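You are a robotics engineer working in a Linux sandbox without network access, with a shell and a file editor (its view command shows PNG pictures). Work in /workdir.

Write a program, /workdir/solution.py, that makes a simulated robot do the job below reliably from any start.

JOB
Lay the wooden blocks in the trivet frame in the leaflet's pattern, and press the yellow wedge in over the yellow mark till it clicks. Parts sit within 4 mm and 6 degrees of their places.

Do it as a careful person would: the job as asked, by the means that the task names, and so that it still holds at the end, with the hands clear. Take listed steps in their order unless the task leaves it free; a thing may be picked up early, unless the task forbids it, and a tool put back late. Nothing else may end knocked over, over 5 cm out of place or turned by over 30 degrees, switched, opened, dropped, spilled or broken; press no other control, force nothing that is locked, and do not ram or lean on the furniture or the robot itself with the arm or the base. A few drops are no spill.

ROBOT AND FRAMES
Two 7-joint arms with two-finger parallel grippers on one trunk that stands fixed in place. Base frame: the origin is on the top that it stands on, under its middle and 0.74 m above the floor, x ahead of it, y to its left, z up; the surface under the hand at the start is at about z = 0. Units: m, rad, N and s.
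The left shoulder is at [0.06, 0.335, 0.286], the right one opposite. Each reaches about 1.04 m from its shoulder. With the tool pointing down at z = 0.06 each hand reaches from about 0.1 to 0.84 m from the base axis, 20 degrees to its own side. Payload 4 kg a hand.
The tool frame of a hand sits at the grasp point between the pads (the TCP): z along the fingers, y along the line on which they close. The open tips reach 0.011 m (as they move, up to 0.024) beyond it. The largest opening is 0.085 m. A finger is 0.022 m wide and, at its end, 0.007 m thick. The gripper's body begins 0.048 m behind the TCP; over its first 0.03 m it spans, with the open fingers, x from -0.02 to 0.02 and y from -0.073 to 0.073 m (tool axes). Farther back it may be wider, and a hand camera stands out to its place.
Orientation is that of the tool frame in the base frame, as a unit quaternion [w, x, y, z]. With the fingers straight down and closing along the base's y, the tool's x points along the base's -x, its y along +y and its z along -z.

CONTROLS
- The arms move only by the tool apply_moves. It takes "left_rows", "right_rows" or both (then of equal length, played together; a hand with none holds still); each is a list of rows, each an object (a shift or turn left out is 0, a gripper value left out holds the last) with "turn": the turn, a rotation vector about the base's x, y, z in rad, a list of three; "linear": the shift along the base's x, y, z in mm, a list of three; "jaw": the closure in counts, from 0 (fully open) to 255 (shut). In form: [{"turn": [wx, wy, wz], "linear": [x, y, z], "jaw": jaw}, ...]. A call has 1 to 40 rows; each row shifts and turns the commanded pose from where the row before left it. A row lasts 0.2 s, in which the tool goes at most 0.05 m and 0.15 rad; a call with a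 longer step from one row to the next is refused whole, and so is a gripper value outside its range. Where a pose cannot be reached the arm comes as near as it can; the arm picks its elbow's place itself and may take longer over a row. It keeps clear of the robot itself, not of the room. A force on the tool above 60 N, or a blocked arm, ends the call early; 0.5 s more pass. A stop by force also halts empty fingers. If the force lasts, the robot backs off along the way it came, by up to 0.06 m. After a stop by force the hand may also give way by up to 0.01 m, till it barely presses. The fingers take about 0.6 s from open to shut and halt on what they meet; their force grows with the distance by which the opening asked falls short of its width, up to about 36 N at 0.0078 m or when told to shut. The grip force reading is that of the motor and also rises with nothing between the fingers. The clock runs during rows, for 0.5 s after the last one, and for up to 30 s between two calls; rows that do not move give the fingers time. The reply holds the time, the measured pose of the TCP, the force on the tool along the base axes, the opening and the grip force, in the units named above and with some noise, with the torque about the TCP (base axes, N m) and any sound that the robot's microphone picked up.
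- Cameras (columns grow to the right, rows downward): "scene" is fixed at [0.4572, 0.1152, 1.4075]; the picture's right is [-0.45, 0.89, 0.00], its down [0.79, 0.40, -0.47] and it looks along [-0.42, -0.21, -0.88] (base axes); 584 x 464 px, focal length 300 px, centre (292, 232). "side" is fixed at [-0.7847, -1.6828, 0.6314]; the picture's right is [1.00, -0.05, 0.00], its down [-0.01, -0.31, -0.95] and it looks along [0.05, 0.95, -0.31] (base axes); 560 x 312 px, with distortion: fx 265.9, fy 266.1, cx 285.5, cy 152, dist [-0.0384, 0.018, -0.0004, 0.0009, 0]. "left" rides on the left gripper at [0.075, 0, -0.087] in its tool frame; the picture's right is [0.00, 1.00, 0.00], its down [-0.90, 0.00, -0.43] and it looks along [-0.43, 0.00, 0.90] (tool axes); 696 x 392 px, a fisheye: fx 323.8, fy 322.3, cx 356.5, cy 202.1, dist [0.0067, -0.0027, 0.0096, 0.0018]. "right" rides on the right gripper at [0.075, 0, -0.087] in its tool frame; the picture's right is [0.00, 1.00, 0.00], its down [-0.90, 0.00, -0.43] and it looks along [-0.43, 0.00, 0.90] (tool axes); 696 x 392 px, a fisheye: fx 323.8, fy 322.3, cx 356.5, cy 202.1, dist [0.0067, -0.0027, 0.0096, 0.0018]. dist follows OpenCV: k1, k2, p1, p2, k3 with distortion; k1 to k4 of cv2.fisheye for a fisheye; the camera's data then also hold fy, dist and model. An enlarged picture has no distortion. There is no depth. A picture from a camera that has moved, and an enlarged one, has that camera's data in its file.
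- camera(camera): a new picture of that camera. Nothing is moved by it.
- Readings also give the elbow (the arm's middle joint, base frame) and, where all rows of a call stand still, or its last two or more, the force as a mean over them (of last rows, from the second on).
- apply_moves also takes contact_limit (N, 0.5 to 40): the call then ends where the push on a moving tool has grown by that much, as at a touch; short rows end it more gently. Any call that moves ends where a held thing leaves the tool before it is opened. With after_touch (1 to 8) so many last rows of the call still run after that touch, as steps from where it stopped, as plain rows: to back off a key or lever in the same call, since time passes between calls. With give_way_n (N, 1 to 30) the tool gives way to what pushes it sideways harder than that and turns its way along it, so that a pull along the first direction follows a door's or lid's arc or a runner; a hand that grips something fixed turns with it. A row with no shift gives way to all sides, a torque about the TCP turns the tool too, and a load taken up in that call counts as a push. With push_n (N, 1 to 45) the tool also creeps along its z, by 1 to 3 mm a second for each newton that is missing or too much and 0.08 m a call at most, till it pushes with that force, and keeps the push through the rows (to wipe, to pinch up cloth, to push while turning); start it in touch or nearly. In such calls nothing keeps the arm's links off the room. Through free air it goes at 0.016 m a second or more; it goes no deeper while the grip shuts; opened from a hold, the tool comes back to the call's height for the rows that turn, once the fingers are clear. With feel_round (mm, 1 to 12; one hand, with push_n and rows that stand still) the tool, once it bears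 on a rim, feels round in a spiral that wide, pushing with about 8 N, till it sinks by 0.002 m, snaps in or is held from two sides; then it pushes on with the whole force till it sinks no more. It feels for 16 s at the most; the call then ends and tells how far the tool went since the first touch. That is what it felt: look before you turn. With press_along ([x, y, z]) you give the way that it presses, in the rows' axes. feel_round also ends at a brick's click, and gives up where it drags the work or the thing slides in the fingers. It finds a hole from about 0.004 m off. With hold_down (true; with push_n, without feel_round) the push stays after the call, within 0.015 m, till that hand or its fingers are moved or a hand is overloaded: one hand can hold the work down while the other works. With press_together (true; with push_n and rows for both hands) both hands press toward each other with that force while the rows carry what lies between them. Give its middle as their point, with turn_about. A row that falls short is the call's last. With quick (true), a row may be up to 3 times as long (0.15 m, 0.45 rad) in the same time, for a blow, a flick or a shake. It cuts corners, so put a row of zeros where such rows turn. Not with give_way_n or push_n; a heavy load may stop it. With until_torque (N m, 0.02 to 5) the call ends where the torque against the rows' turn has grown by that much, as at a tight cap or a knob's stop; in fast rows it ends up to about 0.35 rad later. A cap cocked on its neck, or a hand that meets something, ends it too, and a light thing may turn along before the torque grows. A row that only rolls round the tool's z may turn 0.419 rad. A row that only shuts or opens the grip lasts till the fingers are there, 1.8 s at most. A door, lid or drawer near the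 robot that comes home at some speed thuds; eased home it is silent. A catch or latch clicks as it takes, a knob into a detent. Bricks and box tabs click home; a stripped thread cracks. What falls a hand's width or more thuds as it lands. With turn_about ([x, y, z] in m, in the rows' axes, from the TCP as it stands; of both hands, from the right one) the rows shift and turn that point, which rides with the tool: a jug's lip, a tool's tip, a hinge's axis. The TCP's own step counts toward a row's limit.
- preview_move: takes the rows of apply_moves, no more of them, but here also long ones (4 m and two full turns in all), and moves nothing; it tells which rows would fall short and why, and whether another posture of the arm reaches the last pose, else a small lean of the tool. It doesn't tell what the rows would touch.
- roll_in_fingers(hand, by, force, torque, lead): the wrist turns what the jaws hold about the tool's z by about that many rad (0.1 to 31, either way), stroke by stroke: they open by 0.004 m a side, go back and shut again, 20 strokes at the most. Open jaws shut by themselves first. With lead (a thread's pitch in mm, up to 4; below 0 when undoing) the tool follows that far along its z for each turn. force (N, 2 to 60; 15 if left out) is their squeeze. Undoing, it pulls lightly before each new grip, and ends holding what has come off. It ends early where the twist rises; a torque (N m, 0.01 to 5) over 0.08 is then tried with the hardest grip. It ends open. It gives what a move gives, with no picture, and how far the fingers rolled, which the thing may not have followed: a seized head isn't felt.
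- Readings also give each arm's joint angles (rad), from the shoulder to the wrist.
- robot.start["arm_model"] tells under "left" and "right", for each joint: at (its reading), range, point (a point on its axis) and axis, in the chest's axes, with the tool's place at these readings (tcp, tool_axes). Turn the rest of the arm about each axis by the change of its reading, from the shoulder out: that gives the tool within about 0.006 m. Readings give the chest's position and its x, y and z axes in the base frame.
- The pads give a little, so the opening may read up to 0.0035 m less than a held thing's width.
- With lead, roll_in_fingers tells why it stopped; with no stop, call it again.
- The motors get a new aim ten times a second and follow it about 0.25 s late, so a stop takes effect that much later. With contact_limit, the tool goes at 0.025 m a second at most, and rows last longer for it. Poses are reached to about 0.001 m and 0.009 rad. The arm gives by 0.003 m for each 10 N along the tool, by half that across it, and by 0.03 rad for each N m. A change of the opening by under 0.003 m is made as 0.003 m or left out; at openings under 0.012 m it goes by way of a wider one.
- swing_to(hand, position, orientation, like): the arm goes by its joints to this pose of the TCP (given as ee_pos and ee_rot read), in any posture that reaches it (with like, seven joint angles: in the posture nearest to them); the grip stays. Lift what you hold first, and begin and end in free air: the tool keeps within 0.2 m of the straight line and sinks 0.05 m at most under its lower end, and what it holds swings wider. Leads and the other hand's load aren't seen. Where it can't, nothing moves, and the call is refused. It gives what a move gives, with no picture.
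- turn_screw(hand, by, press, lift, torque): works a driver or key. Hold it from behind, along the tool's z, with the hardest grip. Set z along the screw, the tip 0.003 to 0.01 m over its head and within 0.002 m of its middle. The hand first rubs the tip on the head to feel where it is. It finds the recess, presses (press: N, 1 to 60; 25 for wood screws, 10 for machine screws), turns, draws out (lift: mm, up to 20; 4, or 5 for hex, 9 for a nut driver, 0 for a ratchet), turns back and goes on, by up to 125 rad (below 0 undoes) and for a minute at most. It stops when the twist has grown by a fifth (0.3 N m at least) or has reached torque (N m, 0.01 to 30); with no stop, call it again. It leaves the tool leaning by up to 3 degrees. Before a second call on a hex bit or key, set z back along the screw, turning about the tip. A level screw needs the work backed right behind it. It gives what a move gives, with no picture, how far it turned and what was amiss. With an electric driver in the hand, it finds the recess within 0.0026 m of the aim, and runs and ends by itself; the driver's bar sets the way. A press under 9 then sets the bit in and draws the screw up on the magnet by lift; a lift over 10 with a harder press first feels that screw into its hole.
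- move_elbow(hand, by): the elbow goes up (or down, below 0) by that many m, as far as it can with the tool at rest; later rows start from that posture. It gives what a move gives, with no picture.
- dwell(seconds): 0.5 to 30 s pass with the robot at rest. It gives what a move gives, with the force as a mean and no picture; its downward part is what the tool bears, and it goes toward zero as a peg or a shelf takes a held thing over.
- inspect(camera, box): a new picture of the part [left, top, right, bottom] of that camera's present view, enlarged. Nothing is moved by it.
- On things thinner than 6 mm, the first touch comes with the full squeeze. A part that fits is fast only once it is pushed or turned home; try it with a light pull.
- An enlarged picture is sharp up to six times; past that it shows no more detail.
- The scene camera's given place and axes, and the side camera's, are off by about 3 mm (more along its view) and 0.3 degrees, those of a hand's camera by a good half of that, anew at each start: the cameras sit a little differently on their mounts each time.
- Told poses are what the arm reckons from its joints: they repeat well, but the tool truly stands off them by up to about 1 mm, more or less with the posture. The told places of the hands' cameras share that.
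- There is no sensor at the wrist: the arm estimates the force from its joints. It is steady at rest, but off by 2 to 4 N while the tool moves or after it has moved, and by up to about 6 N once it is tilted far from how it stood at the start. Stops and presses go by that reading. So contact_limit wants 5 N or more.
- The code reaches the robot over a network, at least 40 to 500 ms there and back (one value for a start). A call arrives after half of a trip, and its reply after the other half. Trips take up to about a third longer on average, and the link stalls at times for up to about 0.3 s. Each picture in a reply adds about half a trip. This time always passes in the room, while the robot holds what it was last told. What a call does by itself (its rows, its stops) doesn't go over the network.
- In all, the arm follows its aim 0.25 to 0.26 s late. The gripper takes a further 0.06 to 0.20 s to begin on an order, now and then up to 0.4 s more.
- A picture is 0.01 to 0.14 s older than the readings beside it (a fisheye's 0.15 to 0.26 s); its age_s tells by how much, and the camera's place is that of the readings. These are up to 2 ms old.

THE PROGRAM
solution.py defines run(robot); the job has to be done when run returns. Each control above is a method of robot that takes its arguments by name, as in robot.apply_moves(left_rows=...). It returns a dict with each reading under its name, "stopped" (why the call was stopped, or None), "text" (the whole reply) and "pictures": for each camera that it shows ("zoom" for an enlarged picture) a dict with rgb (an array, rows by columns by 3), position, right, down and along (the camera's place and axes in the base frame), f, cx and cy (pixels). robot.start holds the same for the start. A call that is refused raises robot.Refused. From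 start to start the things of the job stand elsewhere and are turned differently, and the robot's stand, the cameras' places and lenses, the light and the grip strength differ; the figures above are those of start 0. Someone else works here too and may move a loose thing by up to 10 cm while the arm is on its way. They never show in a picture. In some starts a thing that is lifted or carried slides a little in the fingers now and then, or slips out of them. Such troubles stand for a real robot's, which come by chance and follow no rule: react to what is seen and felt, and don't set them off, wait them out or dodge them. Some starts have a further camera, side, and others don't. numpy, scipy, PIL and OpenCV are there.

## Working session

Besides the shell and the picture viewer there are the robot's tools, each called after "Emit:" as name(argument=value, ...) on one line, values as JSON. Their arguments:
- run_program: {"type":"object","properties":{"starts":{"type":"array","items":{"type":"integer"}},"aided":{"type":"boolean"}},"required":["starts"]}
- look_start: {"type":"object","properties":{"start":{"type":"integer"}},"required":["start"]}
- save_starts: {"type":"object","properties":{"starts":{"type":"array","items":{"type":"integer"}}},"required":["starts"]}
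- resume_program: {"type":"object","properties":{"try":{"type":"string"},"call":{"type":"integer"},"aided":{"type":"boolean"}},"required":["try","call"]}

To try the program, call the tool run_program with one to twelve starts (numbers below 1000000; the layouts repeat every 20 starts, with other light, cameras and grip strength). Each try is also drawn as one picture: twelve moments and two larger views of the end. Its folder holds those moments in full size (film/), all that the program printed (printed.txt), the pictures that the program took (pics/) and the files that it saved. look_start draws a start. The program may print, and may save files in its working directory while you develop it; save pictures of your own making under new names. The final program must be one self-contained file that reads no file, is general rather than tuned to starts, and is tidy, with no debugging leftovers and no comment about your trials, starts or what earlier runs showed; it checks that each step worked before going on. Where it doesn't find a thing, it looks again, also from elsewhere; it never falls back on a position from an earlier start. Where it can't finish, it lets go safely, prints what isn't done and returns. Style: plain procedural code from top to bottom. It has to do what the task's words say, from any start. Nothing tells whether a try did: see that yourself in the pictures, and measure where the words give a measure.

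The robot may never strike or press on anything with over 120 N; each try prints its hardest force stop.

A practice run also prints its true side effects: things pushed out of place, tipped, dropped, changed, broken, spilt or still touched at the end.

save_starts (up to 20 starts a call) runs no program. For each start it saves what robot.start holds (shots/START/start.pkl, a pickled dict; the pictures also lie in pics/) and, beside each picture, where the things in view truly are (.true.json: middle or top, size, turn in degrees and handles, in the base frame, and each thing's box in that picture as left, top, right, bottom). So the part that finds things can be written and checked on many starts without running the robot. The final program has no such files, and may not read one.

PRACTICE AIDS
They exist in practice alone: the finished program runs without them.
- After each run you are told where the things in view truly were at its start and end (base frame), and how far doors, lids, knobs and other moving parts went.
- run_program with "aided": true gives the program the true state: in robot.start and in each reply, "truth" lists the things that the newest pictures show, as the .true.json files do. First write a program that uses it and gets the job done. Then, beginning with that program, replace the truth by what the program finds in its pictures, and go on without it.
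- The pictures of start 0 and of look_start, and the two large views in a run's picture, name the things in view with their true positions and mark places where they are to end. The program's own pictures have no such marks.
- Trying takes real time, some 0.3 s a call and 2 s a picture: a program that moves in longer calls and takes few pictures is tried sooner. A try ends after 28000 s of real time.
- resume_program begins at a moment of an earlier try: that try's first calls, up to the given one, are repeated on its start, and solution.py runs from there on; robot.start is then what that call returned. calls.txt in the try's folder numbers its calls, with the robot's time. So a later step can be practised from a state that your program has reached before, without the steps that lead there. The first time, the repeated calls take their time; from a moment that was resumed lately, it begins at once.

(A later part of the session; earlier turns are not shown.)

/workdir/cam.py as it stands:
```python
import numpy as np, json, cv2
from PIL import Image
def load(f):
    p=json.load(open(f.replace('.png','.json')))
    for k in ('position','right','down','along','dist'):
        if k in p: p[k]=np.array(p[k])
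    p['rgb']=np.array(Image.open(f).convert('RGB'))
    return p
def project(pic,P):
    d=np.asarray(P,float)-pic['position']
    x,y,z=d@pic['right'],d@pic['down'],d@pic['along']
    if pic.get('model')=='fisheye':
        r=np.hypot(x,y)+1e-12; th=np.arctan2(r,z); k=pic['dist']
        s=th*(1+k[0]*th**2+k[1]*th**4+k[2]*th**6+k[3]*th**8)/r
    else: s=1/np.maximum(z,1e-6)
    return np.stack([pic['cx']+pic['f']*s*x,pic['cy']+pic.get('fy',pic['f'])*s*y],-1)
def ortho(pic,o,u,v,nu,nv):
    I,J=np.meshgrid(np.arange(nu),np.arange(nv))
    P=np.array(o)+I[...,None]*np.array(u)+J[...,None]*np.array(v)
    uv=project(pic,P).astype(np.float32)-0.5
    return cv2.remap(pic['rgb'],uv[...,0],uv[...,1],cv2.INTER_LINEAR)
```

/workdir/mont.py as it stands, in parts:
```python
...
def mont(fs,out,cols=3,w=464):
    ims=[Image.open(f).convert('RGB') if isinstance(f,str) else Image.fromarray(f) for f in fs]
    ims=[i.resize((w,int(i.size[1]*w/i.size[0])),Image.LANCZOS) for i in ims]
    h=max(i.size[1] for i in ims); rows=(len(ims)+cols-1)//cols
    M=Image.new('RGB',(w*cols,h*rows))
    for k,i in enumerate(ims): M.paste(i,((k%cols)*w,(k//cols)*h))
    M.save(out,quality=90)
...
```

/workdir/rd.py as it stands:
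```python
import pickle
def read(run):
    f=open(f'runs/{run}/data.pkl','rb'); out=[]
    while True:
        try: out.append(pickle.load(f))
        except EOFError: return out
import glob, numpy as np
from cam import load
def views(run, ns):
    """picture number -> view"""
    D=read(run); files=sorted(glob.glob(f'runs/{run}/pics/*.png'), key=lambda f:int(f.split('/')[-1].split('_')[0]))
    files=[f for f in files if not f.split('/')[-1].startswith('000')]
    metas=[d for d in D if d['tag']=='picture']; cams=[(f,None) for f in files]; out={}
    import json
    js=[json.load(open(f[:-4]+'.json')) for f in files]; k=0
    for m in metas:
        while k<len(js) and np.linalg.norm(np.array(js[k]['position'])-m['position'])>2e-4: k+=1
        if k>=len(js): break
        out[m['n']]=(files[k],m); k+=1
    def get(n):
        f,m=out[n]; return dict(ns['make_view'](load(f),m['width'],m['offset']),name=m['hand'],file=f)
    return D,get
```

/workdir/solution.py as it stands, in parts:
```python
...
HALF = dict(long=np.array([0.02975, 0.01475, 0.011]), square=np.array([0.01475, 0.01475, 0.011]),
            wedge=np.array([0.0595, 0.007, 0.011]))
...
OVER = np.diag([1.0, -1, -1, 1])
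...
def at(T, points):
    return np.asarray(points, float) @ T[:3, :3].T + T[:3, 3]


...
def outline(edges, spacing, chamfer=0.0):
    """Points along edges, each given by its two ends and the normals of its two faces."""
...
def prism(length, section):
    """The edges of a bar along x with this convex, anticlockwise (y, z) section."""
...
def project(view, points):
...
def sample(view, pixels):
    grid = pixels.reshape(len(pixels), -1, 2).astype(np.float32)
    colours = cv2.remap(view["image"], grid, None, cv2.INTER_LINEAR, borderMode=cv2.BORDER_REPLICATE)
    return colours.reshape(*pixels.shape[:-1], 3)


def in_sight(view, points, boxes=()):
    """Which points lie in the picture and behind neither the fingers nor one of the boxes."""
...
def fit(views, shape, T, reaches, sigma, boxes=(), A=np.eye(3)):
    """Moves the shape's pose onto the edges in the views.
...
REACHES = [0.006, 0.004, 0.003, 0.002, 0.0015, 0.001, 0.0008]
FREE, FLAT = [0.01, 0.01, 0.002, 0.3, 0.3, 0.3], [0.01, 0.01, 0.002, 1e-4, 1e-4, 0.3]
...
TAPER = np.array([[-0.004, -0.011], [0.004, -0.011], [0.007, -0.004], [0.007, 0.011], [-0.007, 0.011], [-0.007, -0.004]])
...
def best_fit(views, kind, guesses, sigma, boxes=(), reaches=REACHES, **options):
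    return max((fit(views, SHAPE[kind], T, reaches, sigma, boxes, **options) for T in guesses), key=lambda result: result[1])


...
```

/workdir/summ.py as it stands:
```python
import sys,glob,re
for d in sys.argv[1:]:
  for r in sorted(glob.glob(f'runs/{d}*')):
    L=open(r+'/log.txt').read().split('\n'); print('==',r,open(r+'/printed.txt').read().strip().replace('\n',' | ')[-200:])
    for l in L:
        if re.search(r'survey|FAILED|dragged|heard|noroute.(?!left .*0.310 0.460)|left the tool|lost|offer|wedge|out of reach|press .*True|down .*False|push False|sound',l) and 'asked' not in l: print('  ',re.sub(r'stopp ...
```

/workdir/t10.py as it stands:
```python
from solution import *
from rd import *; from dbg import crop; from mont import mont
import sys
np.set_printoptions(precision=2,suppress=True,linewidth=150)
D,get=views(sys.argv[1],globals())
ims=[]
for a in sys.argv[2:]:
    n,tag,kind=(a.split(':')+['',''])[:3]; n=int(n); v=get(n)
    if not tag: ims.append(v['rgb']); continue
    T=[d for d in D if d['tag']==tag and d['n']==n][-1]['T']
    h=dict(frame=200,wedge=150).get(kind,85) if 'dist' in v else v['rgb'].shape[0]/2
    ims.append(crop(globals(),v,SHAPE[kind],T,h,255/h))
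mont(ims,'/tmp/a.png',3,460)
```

```bash
cd /workdir; grep -A400 -m1 "state 13" runs/020_start60/log.txt | grep -v "colour\|slid\|reply\| frame \|state\|FAILED" | head -40| cut -c1-130; python - <<'E'
from solution import *
from rd import *; from mont import mont
ims=[]
for run,ns in (('020_start48',(156,171,191,210)),('020_start73',(189,))):
    D,get=views(run,globals())
    ims+=[get(n)['rgb'] for n in ns]
mont(ims,'/tmp/a.png',3,460)
E
```

```text
1221 p172 plan right long walnut 5.58 1 [-0.413 -0.165 -0.896]
1232 p174 examine long walnut right [0.169 -0.303 0.015] [0.175 -0.047 0.983] 0.848 [-0.7 -1.2 0.0]
1239 p174 grip 0.03 [-1.2 -0.3 1.1]
1246 p175 held 0.906 [-0.717 -0.160 -0.072] [-0.139 0.480 -0.166]
1251 p175 aside [0.359 0.080 0.022]
1252 p175 plan right long walnut 0.317 0 [0.095 -0.005 -0.995]
1258 p177 examine long walnut right [0.361 0.080 0.019] [0.000 0.000 1.000] 0.822 [2.2 -0.1 -2.8]
1265 p177 grip 0.0599 [-1.4 0.1 0.3]
1269 p178 held 0.919 [-0.596 -0.085 -0.032] [-0.020 0.439 0.011]
1269 p178 FORCED drop long walnut 0.015 0 7
1274 p178 down 9.69 False [-1.3 -7.2 15.1]
1274 p178 lost right 0
1302 p186 survey 8 2 [0.266 -0.025 0.019]
1302 p186 plan right long walnut 0.348 0 [0.000 -0.000 -1.000]
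1339 p188 examine long walnut right [0.291 -0.007 0.034] [-0.000 -0.000 1.000] 0.515 [-1.0 5.7 -14.8]
1432 p206 survey 18 2 [0.266 -0.025 0.019]
1432 p206 plan right long walnut 10.3 1 [-0.118 0.329 -0.937]
1466 p208 examine long walnut right [0.316 -0.071 0.040] [-0.391 0.909 -0.146] 0.572 [-1.2 3.5 0.4]
1475 p208 grip 0 [-0.4 -0.2 -1.0]
1475 p208 lost right 0
1563 p226 survey 18 2 [0.266 -0.025 0.019]
1563 p226 plan left long walnut 2.21 0 [0.493 0.139 -0.859]
1606 p228 examine long walnut left [0.538 -0.173 0.020] [0.005 -0.563 0.826] 0.547 [5.6 -1.0 -5.4]
1695 p246 survey 18 2 [0.266 -0.025 0.019]
1695 p246 plan left long walnut 1.16 0 [-0.000 -0.000 -1.000]
1736 p248 examine long walnut left [0.205 0.026 0.032] [-0.000 -0.000 1.000] 0.572 [-4.3 -5.0 -17.1]
1826 p266 survey 18 2 [0.266 -0.025 0.019]
1826 p266 plan left long walnut 1.14 0 [-0.000 0.000 -1.000]
1870 p268 examine long walnut left [0.205 0.026 0.032] [-0.000 -0.000 1.000] 0.552 [-4.0 -5.1 -17.0]
1951 p286 survey 18 2 [0.266 -0.025 0.019]
1951 p286 plan left long walnut 0.843 0 [0.000 0.000 -1.000]
1992 p288 examine long walnut left [0.221 0.019 0.048] [-0.000 -0.000 1.000] 0.294 [-1.1 -10.2 -0.8]
2074 p306 survey 18 2 [0.266 -0.025 0.019]
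2074 p306 plan left long walnut 1.09 0 [0.026 -0.205 -0.978]
2115 p308 examine long walnut left [0.227 -0.036 0.036] [-0.000 0.000 1.000] 0.535 [-4.6 -1.1 -11.3]
2197 p326 survey 18 2 [0.266 -0.025 0.018]
2197 p326 plan left long walnut 2.63 0 [0.482 -0.007 -0.876]
2240 p328 examine long walnut left [0.538 -0.195 0.020] [0.002 -0.554 0.832] 0.422 [2.7 1.3 -2.0]
2323 p346 survey 18 2 [0.266 -0.025 0.018]
2323 p346 plan left long walnut 12.3 1 [-0.180 0.480 -0.859]
```

View /tmp/a.png

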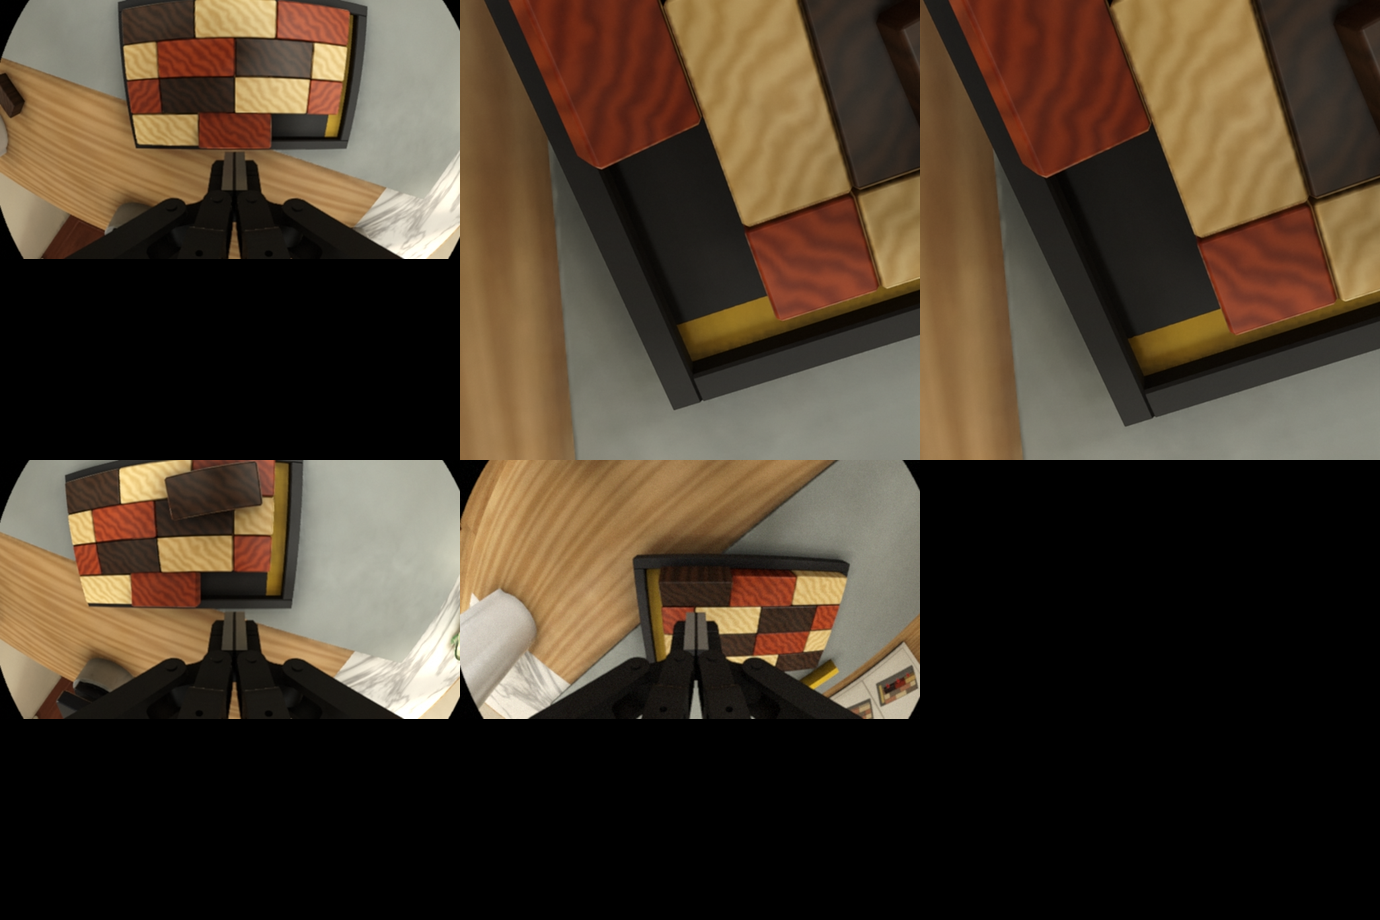

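```bash
cd /workdir; cat t17.py; for s in 63 65 76; do python summ.py 020_start$s | tail -32 | grep -v FAILED | cut -c1-110 | head -14; done
```

```text
"""re-runs the finder on each survey of the given runs"""
from solution import *
from rd import *; from lib_truth import truth
import sys,re,zlib,pickle,time,solution
from multiprocessing import Pool
cv2.setNumThreads(1); np.set_printoptions(precision=3,suppress=True,linewidth=150)
def one(a):
    run,k=a; D,get=views(run,globals()); s=int(re.search(r'start(\d+)',run).group(1))%20
    d=[d for d in D if d['tag']=='survey'][k]; st=[pickle.loads(zlib.decompress(e['state'])) for e in D if e['tag']=='state' and e['n']>=d['n']]
    st=(st or [pickle.loads(zlib.decompress(e['state'])) for e in D if e['tag']=='state'][-1:])[0]
    nv=int([l.split()[3] for l in open(f'runs/{run}/log.txt') if ' survey ' in l][k]); V=[]; n=d['n']
    while len(V)<nv:
        if 'dist' in get(n): V.append(get(n))
        n-=1
    prev=[e for e in D if e['tag']=='state' and e['n']<d['n']]; prev=pickle.loads(zlib.decompress(prev[-1]['state']))['parts'] if prev else []
    job=dict(st,parts=prev,colours=[],phantoms=[],slots=d['slots'],frame=None if k==0 else d['frame']); t=time.time(); log=[]
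    old=solution.name_parts
    def np_(job,seen): r=old(job,seen); log.append(round(float(r),1)); return r
    solution.name_parts=np_
    ok=find_things(job,V); solution.name_parts=old; out=f"{run} {k} t{time.time()-t:.0f} {ok} {log}"
    for p in job['parts']:
        x=min(truth(s),key=lambda x:norm(p['T'][:3,3]-x['centre'])); e=norm(p['T'][:3,3]-x['centre'])
        good=e<.008 and p['kind'] in x['name'] and (p['wood'] in x['name'] or p['kind']=='wedge')
        same=any(norm((p['T']-o['T'])[:3,3])<.006 and o['wood']==p['wood'] for o in d['parts'])
        if not good and (k==0 or not same): out+=f" | {p['kind']} {p['wood']} {p['T'][:3,3]} q{p['quality']:.2f} {np.array(list(p['unlike'].values())).round(1)}"
    return out
if __name__=='__main__':
    jobs=[]
    for a in sys.argv[1:]:
        run,_,ks=a.partition(':'); n=sum(' survey ' in l for l in open(f'runs/{run}/log.txt'))
        jobs+=[(run,k) for k in (map(int,ks.split(',')) if ks else range(n))]
    for r in Pool(2).imap(one,jobs): print(r,flush=True)
   879 p115 lost right 0
   907 p123 survey 8 6 [0.284 0.068 0.019]
   1195 p154 lost left 0
   1221 p162 survey 8 2 [0.284 0.068 0.019]
   1274 p171 survey 8 2 [0.284 0.069 0.018]
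   1330 p180 survey 8 2 [0.284 0.069 0.018]
   1382 p189 survey 8 2 [0.284 0.068 0.019]
   1433 p198 survey 8 2 [0.284 0.068 0.019]
   1470 p200 dragged [-0.000 -0.025 0.000] 0
   1496 p208 survey 8 2 [0.284 0.069 0.018]
   1546 p217 survey 8 2 [0.284 0.068 0.018]
   1600 p226 survey 8 2 [0.284 0.069 0.019]
   1639 p228 dragged [-0.000 -0.025 0.000] 0
   1666 p236 survey 8 2 [0.284 0.068 0.019]
   1840 p239 push False [6.9 1.0 19.5] 0
   1873 p247 survey 7 2 [0.284 -0.130 0.017]
   1903 p247 reply right None ['right hand out of reach, approached as far as the arm can: row 2 (row 2: joint
   1903 p247 push False [1.8 1.7 15.7] 0
   1937 p255 survey 7 2 [0.284 -0.130 0.017]
   1962 p255 reply right None ['right hand out of reach, approached as far as the arm can: row 3 (row 3: joint
   1962 p255 push False [1.4 1.7 11.9] 0
   1996 p263 survey 7 2 [0.284 -0.130 0.017]
   2026 p263 reply right None ['right hand out of reach, approached as far as the arm can: row 2 (row 2: joint
   2026 p263 push False [0.7 2.1 14.2] 0
   2061 p271 survey 7 2 [0.284 -0.130 0.017]
   2088 p271 reply right None ['right hand out of reach, approached as far as the arm can: row 1 (row 1: joint
   2088 p271 push False [6.9 1.1 19.7] 0
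   2122 p279 survey 7 2 [0.284 -0.130 0.017]
   1538 p197 lost left 0
   1565 p205 survey 8 1 [0.285 -0.030 0.019]
   1565 p205 plan right wedge yellow 1.69 0 [-0.236 0.265 -0.935]
   1586 p207 examine wedge yellow right [0.323 -0.144 0.033] [0.181 0.895 -0.408] 0.766 [0.8 0.2 2.1]
   1598 p207 FORCED drop wedge yellow 0.045 22 35
   1606 p207 lost right 0
   1641 p215 survey 8 1 [0.285 -0.031 0.019]
   1641 p215 plan right wedge yellow 0.977 0 [-0.343 0.022 -0.939]
   1663 p217 examine wedge yellow right [0.380 -0.064 0.039] [-0.306 0.942 -0.140] 0.668 [1.7 0.3 7.9]
   1687 p218 offer 0.847 [0.5 -1.1 -5.0] [-0.3 1.3 -0.6]
   2002 p248 survey 24 0 [0.285 -0.031 0.019]
   2314 p277 survey 24 0 [0.285 -0.031 0.020]
   2624 p306 survey 24 0 [0.285 -0.031 0.019]
   2935 p335 survey 24 0 [0.285 -0.031 0.019]
```

```bash
cd /workdir; awk '$1>=1640 && $1<=1790' runs/020_start76/log.txt | cut -c1-130 | head -40; awk '$1>=1190 && $1<=1500' runs/020_start63/log.txt | grep -v state | cut -c1-130;  python t10.py 020_start76 216:examine:wedge 217:examine:wedge 218 219 220 2>&1 | tail -1;  python t10.py 020_start76 216 217:examine:wedge 218 219 220
```

```text
1641 p215 survey 8 1 [0.285 -0.031 0.019]
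1641 p215 state 14 1641.10
1641 p215 plan right wedge yellow 0.977 0 [-0.343 0.022 -0.939]
1663 p217 examine wedge yellow right [0.380 -0.064 0.039] [-0.306 0.942 -0.140] 0.668 [1.7 0.3 7.9]
1672 p217 grip 0.0213 [-0.7 -1.2 0.5]
1687 p218 offer 0.847 [0.5 -1.1 -5.0] [-0.3 1.3 -0.6]
1691 p218 grip 0.0135 [-0.279 0.207 -0.268]
1705 p218 state 14 1704.70
1711 p219 slid 0.0997 [0.2 -0.1 8.0] 2
1711 p219 held 0.815 [0.2 -0.1 8.0] [-0.0 2.0 0.1]
1711 p219 frame 0.79 [0.004 0.074 0.314] [0.021 0.102 -0.021]
1715 p219 down -0.905 True [-0.6 1.0 -1.1]
1720 p220 frame 0.894 [0.006 0.065 0.243] [0.042 0.023 -0.075]
1720 p220 slot 0.886 [-0.1 -1.3 5.1] [0.715 -0.506 0.204]
1724 p220 press -1.95 [0.4, -1.1, 3.7] False
1726 p220 press -1.95 [-0.4, 0.8, 9.6] False
1728 p220 press -2.05 [-1.2, 2.5, 15.3] False
1729 p220 press -2.15 [-0.8, 3.2, 20.4] False
1731 p220 press -2.35 [-1.7, 5.0, 25.9] False
1733 p220 press -2.35 [-2.5, 6.7, 31.6] False
1735 p220 press -2.45 [-3.4, 8.5, 37.3] False
1746 p220 push True [-0.668 -0.039 0.309] 0
1751 p220 push True [-0.880 -0.340 0.394] 0
1756 p221 frame 0.893 [0.537 -0.036 0.223] [0.041 -0.006 0.048]
1756 p221 slot 0.826 [0.7 -0.7 9.2] [3.5 -3.6 0.2]
1763 p221 push True [0.917 0.048 0.451] 0
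1768 p222 frame 0.883 [-0.239 0.075 0.071] [0.022 0.029 0.001]
1768 p222 slot 0.846 [0.1 -0.8 9.5] [3.2 -1.5 0.0]
1776 p222 push True [0.276 0.362 0.050] 0
1781 p223 frame 0.893 [0.146 0.023 0.091] [0.016 0.018 -0.016]
1781 p223 slot 0.836 [0.5 -0.8 9.1] [2.9 -4.3 0.1]
1785 p223 press -2.31 [-0.7, -0.2, 0.7] False
1787 p223 press -2.41 [-1.3, 1.1, 6.1] False
1788 p223 press -2.51 [-2.3, 2.8, 12.0] False
1790 p223 press -2.51 [-3.2, 4.5, 17.8] False
1192 p154 FORCED drop long walnut 0.045 2 14
1195 p154 lost left 0
1195 p154 FAILED step
1221 p162 survey 8 2 [0.284 0.068 0.019]
1245 p162 push True [-0.656 0.247 0.632] 0
1248 p163 frame 0.853 [-0.077 0.995 0.163] [0.036 -0.014 0.153]
1248 p163 slot 0.2 [0.1 0.0 -1.7]
1248 p163 FAILED step
1274 p171 survey 8 2 [0.284 0.069 0.018]
1298 p171 push True [-1.3 -0.2 2.0] 0
1302 p172 frame 0.842 [0.267 0.637 0.043] [0.018 -0.026 0.060]
1302 p172 slot 0.2 [0.1 -0.0 -1.6]
1302 p172 FAILED step
1330 p180 survey 8 2 [0.284 0.069 0.018]
1354 p180 push True [-0.6 1.0 0.0] 0
1356 p181 frame 0.883 [0.053 0.683 0.060] [0.022 -0.036 0.217]
1356 p181 slot 0.2 [0.1 -0.0 -1.5]
1356 p181 FAILED step
1382 p189 survey 8 2 [0.284 0.068 0.019]
1404 p189 push True [-1.2 0.8 -0.0] 0
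1407 p190 frame 0.874 [0.001 0.726 -0.012] [0.023 -0.060 0.136]
1407 p190 slot 0.2 [0.1 -0.0 -1.6]
1407 p190 FAILED step
1433 p198 survey 8 2 [0.284 0.068 0.019]
1458 p200 examine long walnut left [0.238 0.014 0.032] [0.000 -0.000 1.000] 0.715 [-0.4 -3.2 9.4]
1458 p200 colour [0.1 0.0 -1.6] [10.7 6.5 2.7]
1470 p200 dragged [-0.000 -0.025 0.000] 0
1470 p200 FAILED step
1496 p208 survey 8 2 [0.284 0.069 0.018]
IndexError: list index out of range
```

View /tmp/a.png

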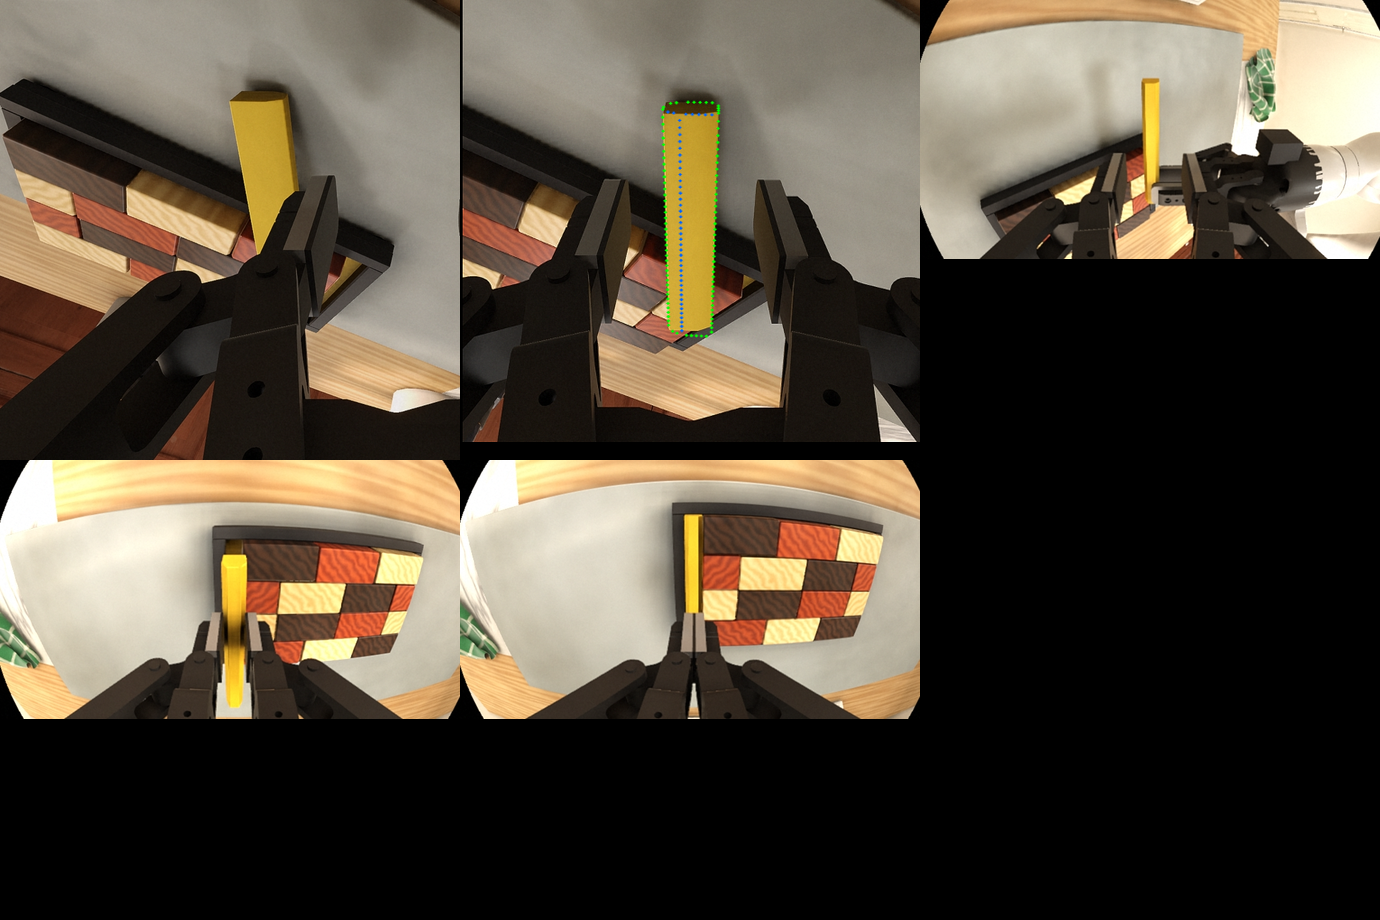

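```bash
cd /workdir; cat > t31.py <<'E'
from solution import *
from rd import *
import glob,sys,os
from multiprocessing import Pool
np.set_printoptions(precision=2,suppress=True,linewidth=190)
ENDS=outline(prism(2*HALF['wedge'][0],TAPER)[6:],0.001,0.0003)
def prof(view,T):
    P=at(T,[[(x,y,.01) for x in np.linspace(-.05,.05,21)] for y in (0,-.0054,.0054)])
    ok=in_sight(view,P).all(0); L=np.log(sample(view,project(view,P))+5)[:,ok]
    return np.median(L[1:]-L[0],1).max(0), np.exp(np.median(L[0],0)).round()
def one(run):
    out=[]
    L=open(f'runs/{run}/log.txt').read().split('\n')
    ns=[(int(l.split()[1][1:]),l.split()[2]) for l in L if 'examine wedge' in l or ' offer ' in l]
    if not ns: return out
    n0=ns[0][0]
    ns+=[(int(l.split()[1][1:]),'held') for l in L if ' held ' in l and 'reply' not in l and int(l.split()[1][1:])>n0]
    D,get=views(run,globals())
    for n,tag in sorted(ns)[:12]:
        try:
            E=[d for d in D if d['tag']==tag and d['n']==n][0]; vs=[get(n-1),get(n)] if tag=='examine' else [get(n)]
        except Exception as e: continue
        T=E['T']
        if tag=='examine' and abs(T[2,2])<.7:
            r=[]
            for G in (T,T@OVER):
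                P,q=best_fit(vs,'wedge',[G],FREE,reaches=REACHES[3:])
                P2,q2=fit(vs,ENDS,P,REACHES[4:],[.001]*3+[.02]*3)
                q3=fit(vs[:1],ENDS,P,REACHES[4:],[.001]*3+[.02]*3)[1]
                r.append([q,q2,q3])
            r=np.array(r)
            out.append(f'A {run} {n:3d} {T[2,:3].round(1)} {r[0]} diff {r[0]-r[1]}')
        elif tag!='offer' and abs(T[2,2])>.9:
            out.append(f'B {run} {n:3d} {tag:8s} {T[2,2].round()} {prof(vs[-1],T if T[2,2]>0 else T@OVER)}')
    return out
if __name__=='__main__':
    runs=[os.path.basename(r) for r in sorted(glob.glob('runs/01[4-9]_*')+glob.glob('runs/020_*')) if os.path.exists(r+'/log.txt')]
    with Pool(2) as p:
        for o in p.map(one,runs):
            for l in o: print(l.replace('array',''))
E
python t31.py | sort -k1,1 -s
```

```text
A 014_start9 132 [ 0. -1. -0.] [0.72 0.88 0.92] diff [0.06 0.22 0.27]
A 016_start25 152 [-0.  1.  0.] [0.51 0.74 0.88] diff [0.03 0.14 0.15]
A 016_start25 161 [-0.  1.  0.] [0.59 0.78 0.9 ] diff [0.03 0.15 0.16]
A 016_start35 157 [ 0. -1. -0.] [0.75 0.87 0.89] diff [0.04 0.18 0.22]
A 016_start36 262 [-0.  1.  0.] [0.81 0.9  0.91] diff [0.04 0.19 0.27]
A 016_start36 264 [-0.  1. -0.] [0.83 0.9  0.91] diff [0.04 0.21 0.22]
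A 017_start21 233 [0.  1.  0.2] [0.75 0.78 0.74] diff [-0.    0.24  0.23]
A 017_start21 243 [-0.  1.  0.] [0.75 0.82 0.76] diff [0.02 0.15 0.23]
A 017_start24  96 [ 0.  1. -0.] [0.83 0.91 0.95] diff [0.03 0.18 0.25]
A 017_start26 104 [-0. -1. -0.] [0.81 0.91 0.91] diff [0.05 0.2  0.22]
A 017_start28 100 [-0.  1.  0.] [0.77 0.88 0.92] diff [0.23 0.14 0.26]
A 017_start30  97 [-0.  1.  0.] [0.82 0.91 0.9 ] diff [0.27 0.2  0.27]
A 017_start31  96 [-0.   1.  -0.1] [0.7  0.5  0.59] diff [ 0.05 -0.16 -0.05]
A 017_start31  98 [-0.  1. -0.] [0.73 0.86 0.87] diff [0.04 0.19 0.23]
A 017_start38  99 [-0. -1. -0.] [0.65 0.83 0.93] diff [0.05 0.17 0.21]
A 018_start40 145 [-0. -1. -0.] [0.81 0.9  0.89] diff [0.04 0.23 0.26]
A 018_start41 162 [0.  1.  0.1] [0.78 0.8  0.78] diff [0.04 0.14 0.24]
A 018_start49 196 [ 0. -1. -0.] [0.78 0.92 0.92] diff [0.03 0.21 0.22]
A 018_start77 234 [ 0.  1. -0.] [0.62 0.93 0.93] diff [0.05 0.19 0.24]
A 019_start40  14 [-0.3  0.9 -0.3] [0.76 0.84 0.91] diff [0.08 0.37 0.45]
A 019_start40  25 [0. 1. 0.] [0.81 0.93 0.95] diff [0.05 0.19 0.3 ]
A 019_start40  35 [0. 1. 0.] [0.79 0.88 0.96] diff [0.04 0.17 0.32]
A 019_start40  45 [0. 1. 0.] [0.77 0.92 0.96] diff [0.04 0.2  0.31]
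A 019_start40  55 [0. 1. 0.] [0.76 0.92 0.96] diff [0.04 0.2  0.31]
A 019_start40  65 [0. 1. 0.] [0.76 0.92 0.95] diff [0.04 0.21 0.28]
A 019_start40  75 [-0.  1.  0.] [0.82 0.94 0.95] diff [0.05 0.21 0.31]
A 019_start40  85 [0. 1. 0.] [0.83 0.91 0.95] diff [0.05 0.21 0.3 ]
A 020_start54 218 [-0. -1. -0.] [0.81 0.9  0.88] diff [-0.    0.1   0.14]
A 020_start55 115 [ 0. -1. -0.] [0.8  0.85 0.87] diff [0.01 0.13 0.23]
A 020_start58 192 [ 0. -1. -0.] [0.81 0.88 0.93] diff [0.02 0.18 0.29]
A 020_start76 196 [0. 1. 0.] [0.8  0.87 0.87] diff [0.05 0.2  0.19]
A 020_start76 207 [ 0.2  0.9 -0.4] [0.84 0.94 0.94] diff [0.06 0.32 0.33]
A 020_start76 217 [-0.3  0.9 -0.1] [0.73 0.7  0.77] diff [-0.08 -0.22 -0.17]
B 014_start13  91 examine  1.0 (([0.01, 0.02, 0.03], dtype=float32), ([173., 132.,  35.], dtype=float32))
B 014_start13  92 held     1.0 (([-0.01, -0.01,  0.02], dtype=float32), ([182., 142.,  42.], dtype=float32))
B 014_start9 134 held     1.0 (([0.02, 0.02, 0.05], dtype=float32), ([142., 113.,  34.], dtype=float32))
B 015_start13   2 examine  1.0 (([0.02, 0.02, 0.04], dtype=float32), ([191., 153.,  43.], dtype=float32))
B 015_start13   3 held     1.0 (([0.01, 0.02, 0.03], dtype=float32), ([193., 150.,  49.], dtype=float32))
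B 016_start22  90 examine  1.0 (([-0.  ,  0.  ,  0.04], dtype=float32), ([154., 108.,  24.], dtype=float32))
B 016_start22  91 held     1.0 (([0.01, 0.02, 0.07], dtype=float32), ([180., 129.,  31.], dtype=float32))
B 016_start25 163 held     1.0 (([-0.  ,  0.  ,  0.11], dtype=float32), ([176., 135.,  34.], dtype=float32))
B 016_start35 159 held     1.0 (([-0.02, -0.01,  0.12], dtype=float32), ([181., 142.,  39.], dtype=float32))
B 016_start36 266 held     1.0 (([-0.01, -0.01,  0.05], dtype=float32), ([227., 176.,  38.], dtype=float32))
B 017_start21 245 held     1.0 (([-0.02, -0.02,  0.02], dtype=float32), ([144., 111.,  37.], dtype=float32))
B 017_start24  98 held     1.0 (([0.01, 0.02, 0.29], dtype=float32), ([207., 164.,  38.], dtype=float32))
B 017_start26 106 held     1.0 (([-0.  , -0.  ,  0.19], dtype=float32), ([203., 155.,  41.], dtype=float32))
B 017_start27  94 examine  1.0 (([0.02, 0.02, 0.03], dtype=float32), ([196., 150.,  47.], dtype=float32))
B 017_start27  95 held     1.0 (([0.01, 0.01, 0.09], dtype=float32), ([163., 119.,  30.], dtype=float32))
B 017_start28 102 held     1.0 (([-0.01, -0.01,  0.17], dtype=float32), ([165., 133.,  42.], dtype=float32))
B 017_start30  99 held     1.0 (([0.  , 0.  , 0.03], dtype=float32), ([195., 157.,  47.], dtype=float32))
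B 017_start31 100 held     1.0 (([-0.  ,  0.  ,  0.08], dtype=float32), ([208., 169.,  54.], dtype=float32))
B 017_start34  98 examine  1.0 (([0.02, 0.03, 0.04], dtype=float32), ([202., 167.,  51.], dtype=float32))
B 017_start34  99 held     1.0 (([-0.  ,  0.  ,  0.03], dtype=float32), ([196., 158.,  48.], dtype=float32))
B 017_start38 101 held     1.0 (([0.  , 0.  , 0.09], dtype=float32), ([237., 199.,  62.], dtype=float32))
B 017_start39 132 examine  1.0 (([0.01, 0.01, 0.02], dtype=float32), ([234., 200.,  65.], dtype=float32))
B 017_start39 133 held     1.0 (([-0.01, -0.01,  0.01], dtype=float32), ([223., 183.,  54.], dtype=float32))
B 017_start39 134 held     1.0 (([-0.01, -0.01, -0.  ], dtype=float32), ([179., 142.,  44.], dtype=float32))
B 017_start39 143 examine  1.0 (([0.01, 0.02, 0.02], dtype=float32), ([217., 182.,  56.], dtype=float32))
B 017_start39 144 held     1.0 (([-0.01, -0.01,  0.06], dtype=float32), ([209., 172.,  50.], dtype=float32))
B 018_start40 156 examine  1.0 (([-0.22, -0.28, -0.41], dtype=float32), ([213., 169.,  52.], dtype=float32))
B 018_start40 157 held     1.0 (([-0.19, -0.25, -0.48], dtype=float32), ([178., 138.,  50.], dtype=float32))
B 018_start41 164 held     1.0 (([-0.  ,  0.01,  0.09], dtype=float32), ([208., 164.,  53.], dtype=float32))
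B 018_start49 217 examine  1.0 (([0.01, 0.01, 0.03], dtype=float32), ([176., 124.,  27.], dtype=float32))
B 018_start49 218 held     1.0 (([-0.01, -0.  ,  0.02], dtype=float32), ([135.,  92.,  21.], dtype=float32))
B 018_start49 228 examine  1.0 (([0.  , 0.  , 0.01], dtype=float32), ([240., 191.,  57.], dtype=float32))
B 018_start77 236 held     1.0 (([0.  , 0.01, 0.07], dtype=float32), ([259., 197.,  54.], dtype=float32))
B 019_start40   2 examine  -1.0 (([-0.23, -0.29, -0.43], dtype=float32), ([222., 178.,  56.], dtype=float32))
B 020_start54 189 examine  1.0 (([0.02, 0.03, 0.05], dtype=float32), ([240., 191.,  49.], dtype=float32))
B 020_start54 208 examine  1.0 (([0.  , 0.01, 0.02], dtype=float32), ([180., 134.,  34.], dtype=float32))
B 020_start54 220 held     1.0 (([0.01, 0.01, 0.06], dtype=float32), ([188., 140.,  35.], dtype=float32))
B 020_start55 117 held     1.0 (([-0.01,  0.01,  0.12], dtype=float32), ([206., 168.,  67.], dtype=float32))
B 020_start58 194 held     1.0 (([-0.01,  0.01,  0.19], dtype=float32), ([237., 187.,  48.], dtype=float32))
B 020_start73 191 examine  1.0 (([0.02, 0.03, 0.03], dtype=float32), ([178., 139.,  39.], dtype=float32))
B 020_start73 192 held     1.0 (([-0.  ,  0.01,  0.11], dtype=float32), ([160., 125.,  29.], dtype=float32))
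B 020_start76 219 held     1.0 (([-0.  , -0.01,  0.15], dtype=float32), ([253., 193.,  43.], dtype=float32))
B 020_start79 147 examine  1.0 (([0.02, 0.04, 0.06], dtype=float32), ([179., 138.,  35.], dtype=float32))
B 020_start79 148 held     1.0 (([-0.  ,  0.  ,  0.06], dtype=float32), ([173., 130.,  34.], dtype=float32))
```

```bash
cd /workdir; ls; wc -l src/*; cat src/00_head.py src/05_debug.py | cut -c1-200
```

```text
base.py
build.sh
cam.py
dbg.py
ed.py
kin.py
lib_truth.py
m1.py
m2.py
m3.py
m4.py
m5.py
mont.py
pics
rd.py
res.py
runs
shots
solution.py
src
src_bak_016
src_bak_018
start0
summ.py
t10.py
t11.py
t12.py
t13.py
t14.py
t15.py
t16.py
t17.py
t18.py
t19.py
t2.py
t20.py
t21.py
t22.py
t23.py
t24.py
t25.py
t26.py
t27.py
t28.py
t29.py
t3.py
t30.py
t31.py
t4.py
t5.py
t6.py
t7.py
t8.py
t9.py
t_fing.py
   35 src/00_head.py
   53 src/05_debug.py
  236 src/10_see.py
  234 src/20_arms.py
  342 src/30_find.py
  365 src/40_handle.py
  260 src/50_lay.py
    9 src/99_survey.py
 1534 total
"""Lays the wooden blocks in the trivet frame as the leaflet shows and locks them with the wedge."""
import itertools

import cv2
import numpy as np
from numpy.linalg import norm
from scipy import ndimage
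from scipy.optimize import linear_sum_assignment
from scipy.spatial.transform import Rotation

# The robot.
SIDE = dict(left=1, right=-1)
SHOULDER = np.array([0.06, 0.335, 0.286])
UPPER_ARM, FOREARM, WRIST = 0.4208, 0.3143, 0.3095
POSTS = np.array([(x, y, z, radius) for x, y, radius, height in
                  ((0, 0, 0.047, 0.06), (0, 0, 0.036, 1.0), (0.06, 0.332, 0.048, 0.34), (0.06, -0.332, 0.048, 0.34))
                  for z in np.arange(0, height + 0.01, 0.015)])
JOINTS_LEAST = np.array([-1.9, -1.6, -1, 0.55, -1.7, -1.9, -2.7])
JOINTS_MOST = np.array([1.42, 1.6, 1, 2.5, 1.7, 1.9, 2.7])
FINGER = 0.007
OPEN = 0.085
CAMERA = np.array([[0, -0.9026, -0.4305, 0.075], [1, 0, 0, 0], [0, -0.4305, 0.9026, -0.087], [0, 0, 0, 1]])

# The kit, as half sizes. The frame's pose is the middle of its floor, with x toward the yellow mark.
HALF = dict(long=np.array([0.02975, 0.01475, 0.011]), square=np.array([0.01475, 0.01475, 0.011]),
            wedge=np.array([0.0595, 0.007, 0.011]))
OUTSIDE, INSIDE = np.array([0.1075, 0.0705]), np.array([0.0975, 0.0605])
BOARD, WALL, MARK, CELL = 0.01, 0.008, 0.0145, 0.03
ROWS, COLUMNS = 4, 6

UP = np.array([0, 0, 1.0])
OVER = np.diag([1.0, -1, -1, 1])
FAINT = 1.0


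import pickle
DBG = dict(job=None, n=0)
def debug_start(job):
    DBG.update(job=job, n=0, log=open("log.txt", "w"), data=open("data.pkl", "wb"))
    np.set_printoptions(precision=3, suppress=True, linewidth=200)
def debug(tag, *values, **data):
    if DBG["job"] is None: return
    def show(v):
        if isinstance(v, (float, np.floating)): return "%.3g" % v
        if isinstance(v, np.ndarray): return "[" + " ".join(("%.1f" if abs(v).max() > 1.001 else "%.3f") % x for x in v.ravel()) + "]"
        return str(v)
    print("%.0f p%d" % (DBG["job"]["now"]["clock"], DBG["n"]), tag, *map(show, values), file=DBG["log"], flush=True)
    pickle.dump(dict(data, tag=tag, n=DBG["n"]), DBG["data"]); DBG["data"].flush()
def debug_picture(job, hand, picture):
    DBG["n"] += 1
    pickle.dump(dict(tag="picture", n=DBG["n"], hand=hand, width=job["now"][hand + "_width"], offset=job["offset"][hand],
                     position=picture["position"], filled=sum(s["filled"] for s in job["slots"]), q=job["now"][hand + "_joint angles"]), DBG["data"]); DBG["data"].flush()
def debug_end(job):
    print("filled", sum(s["filled"] for s in job["slots"]), "pictures", DBG["n"])


def debug_save(job):
    state = {k: v for k, v in job.items() if k not in ("robot", "now", "lens")}
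    state["lens"] = {h: dict(job["lens"][h], rgb=np.zeros(job["lens"][h]["rgb"].shape, bool)[..., :1]) for h in SIDE}
    state["now"] = {k: v for k, v in job["now"].items() if k != "pictures"}
    import zlib
    debug("state", sum(s["filled"] for s in job["slots"]), "%.2f" % job["now"]["clock"], state=zlib.compress(pickle.dumps(state)), clock=job["now"]["clock"])
def debug_resume(job):
    if job["now"]["clock"] < 1: return False
    import zlib
    now = job["now"]
    job.update(pickle.loads(zlib.decompress(RESUME)))
    if abs(now["clock"] - job["now"]["clock"]) > 0.5:
        job["now"] = dict(job["now"], **now)
        job["aim"] = {h: tool(job, h) for h in SIDE}
    return True
RESUME = None
def debug_reply(hand, reply):
    import re
    print("%.1f" % reply["clock"], list(reply), reply["text"], file=DBG.setdefault("texts", open("texts.txt", "a")), flush=True)
    extra = [l for l in reply["text"].split("\n") if re.search("reach|sound|click|hear|micro|thud", l, re.I)]
    if reply["stopped"] or extra: debug("reply", hand, str(reply["stopped"])[:90], extra)
DROP = 0.16
def debug_drop(job, hand, rows, path, pace):
    held = job["held"][hand]
    rng = DBG.setdefault("rng", np.random.default_rng(int(abs(job["robot"].start["left_ee_pos"][0]) * 1e6) + int(job["lens"]["left"]["rgb"].sum()) % 1000))
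    if not held or pace not in (0.045, 0.015) or len(rows) < 3 or job["held"][other(hand)]: return
    over = abs(at(inv(job["frame"]), path[-1][:3, 3])[:2]) < OUTSIDE
    if over.all() and rng.random() < DROP * (2 if held["kind"] == "wedge" else 1):
        k = max(0, len(rows) - int(rng.integers(4, 10)))
        rows[k]["jaw"] = jaw_for(held["width"] + 0.006)
        rows += [dict(linear=[0, 0, 0]) for _ in range(3)] + [dict(jaw=255)]
        debug("FORCED drop", held["kind"], held["wood"], pace, k, len(rows))
```

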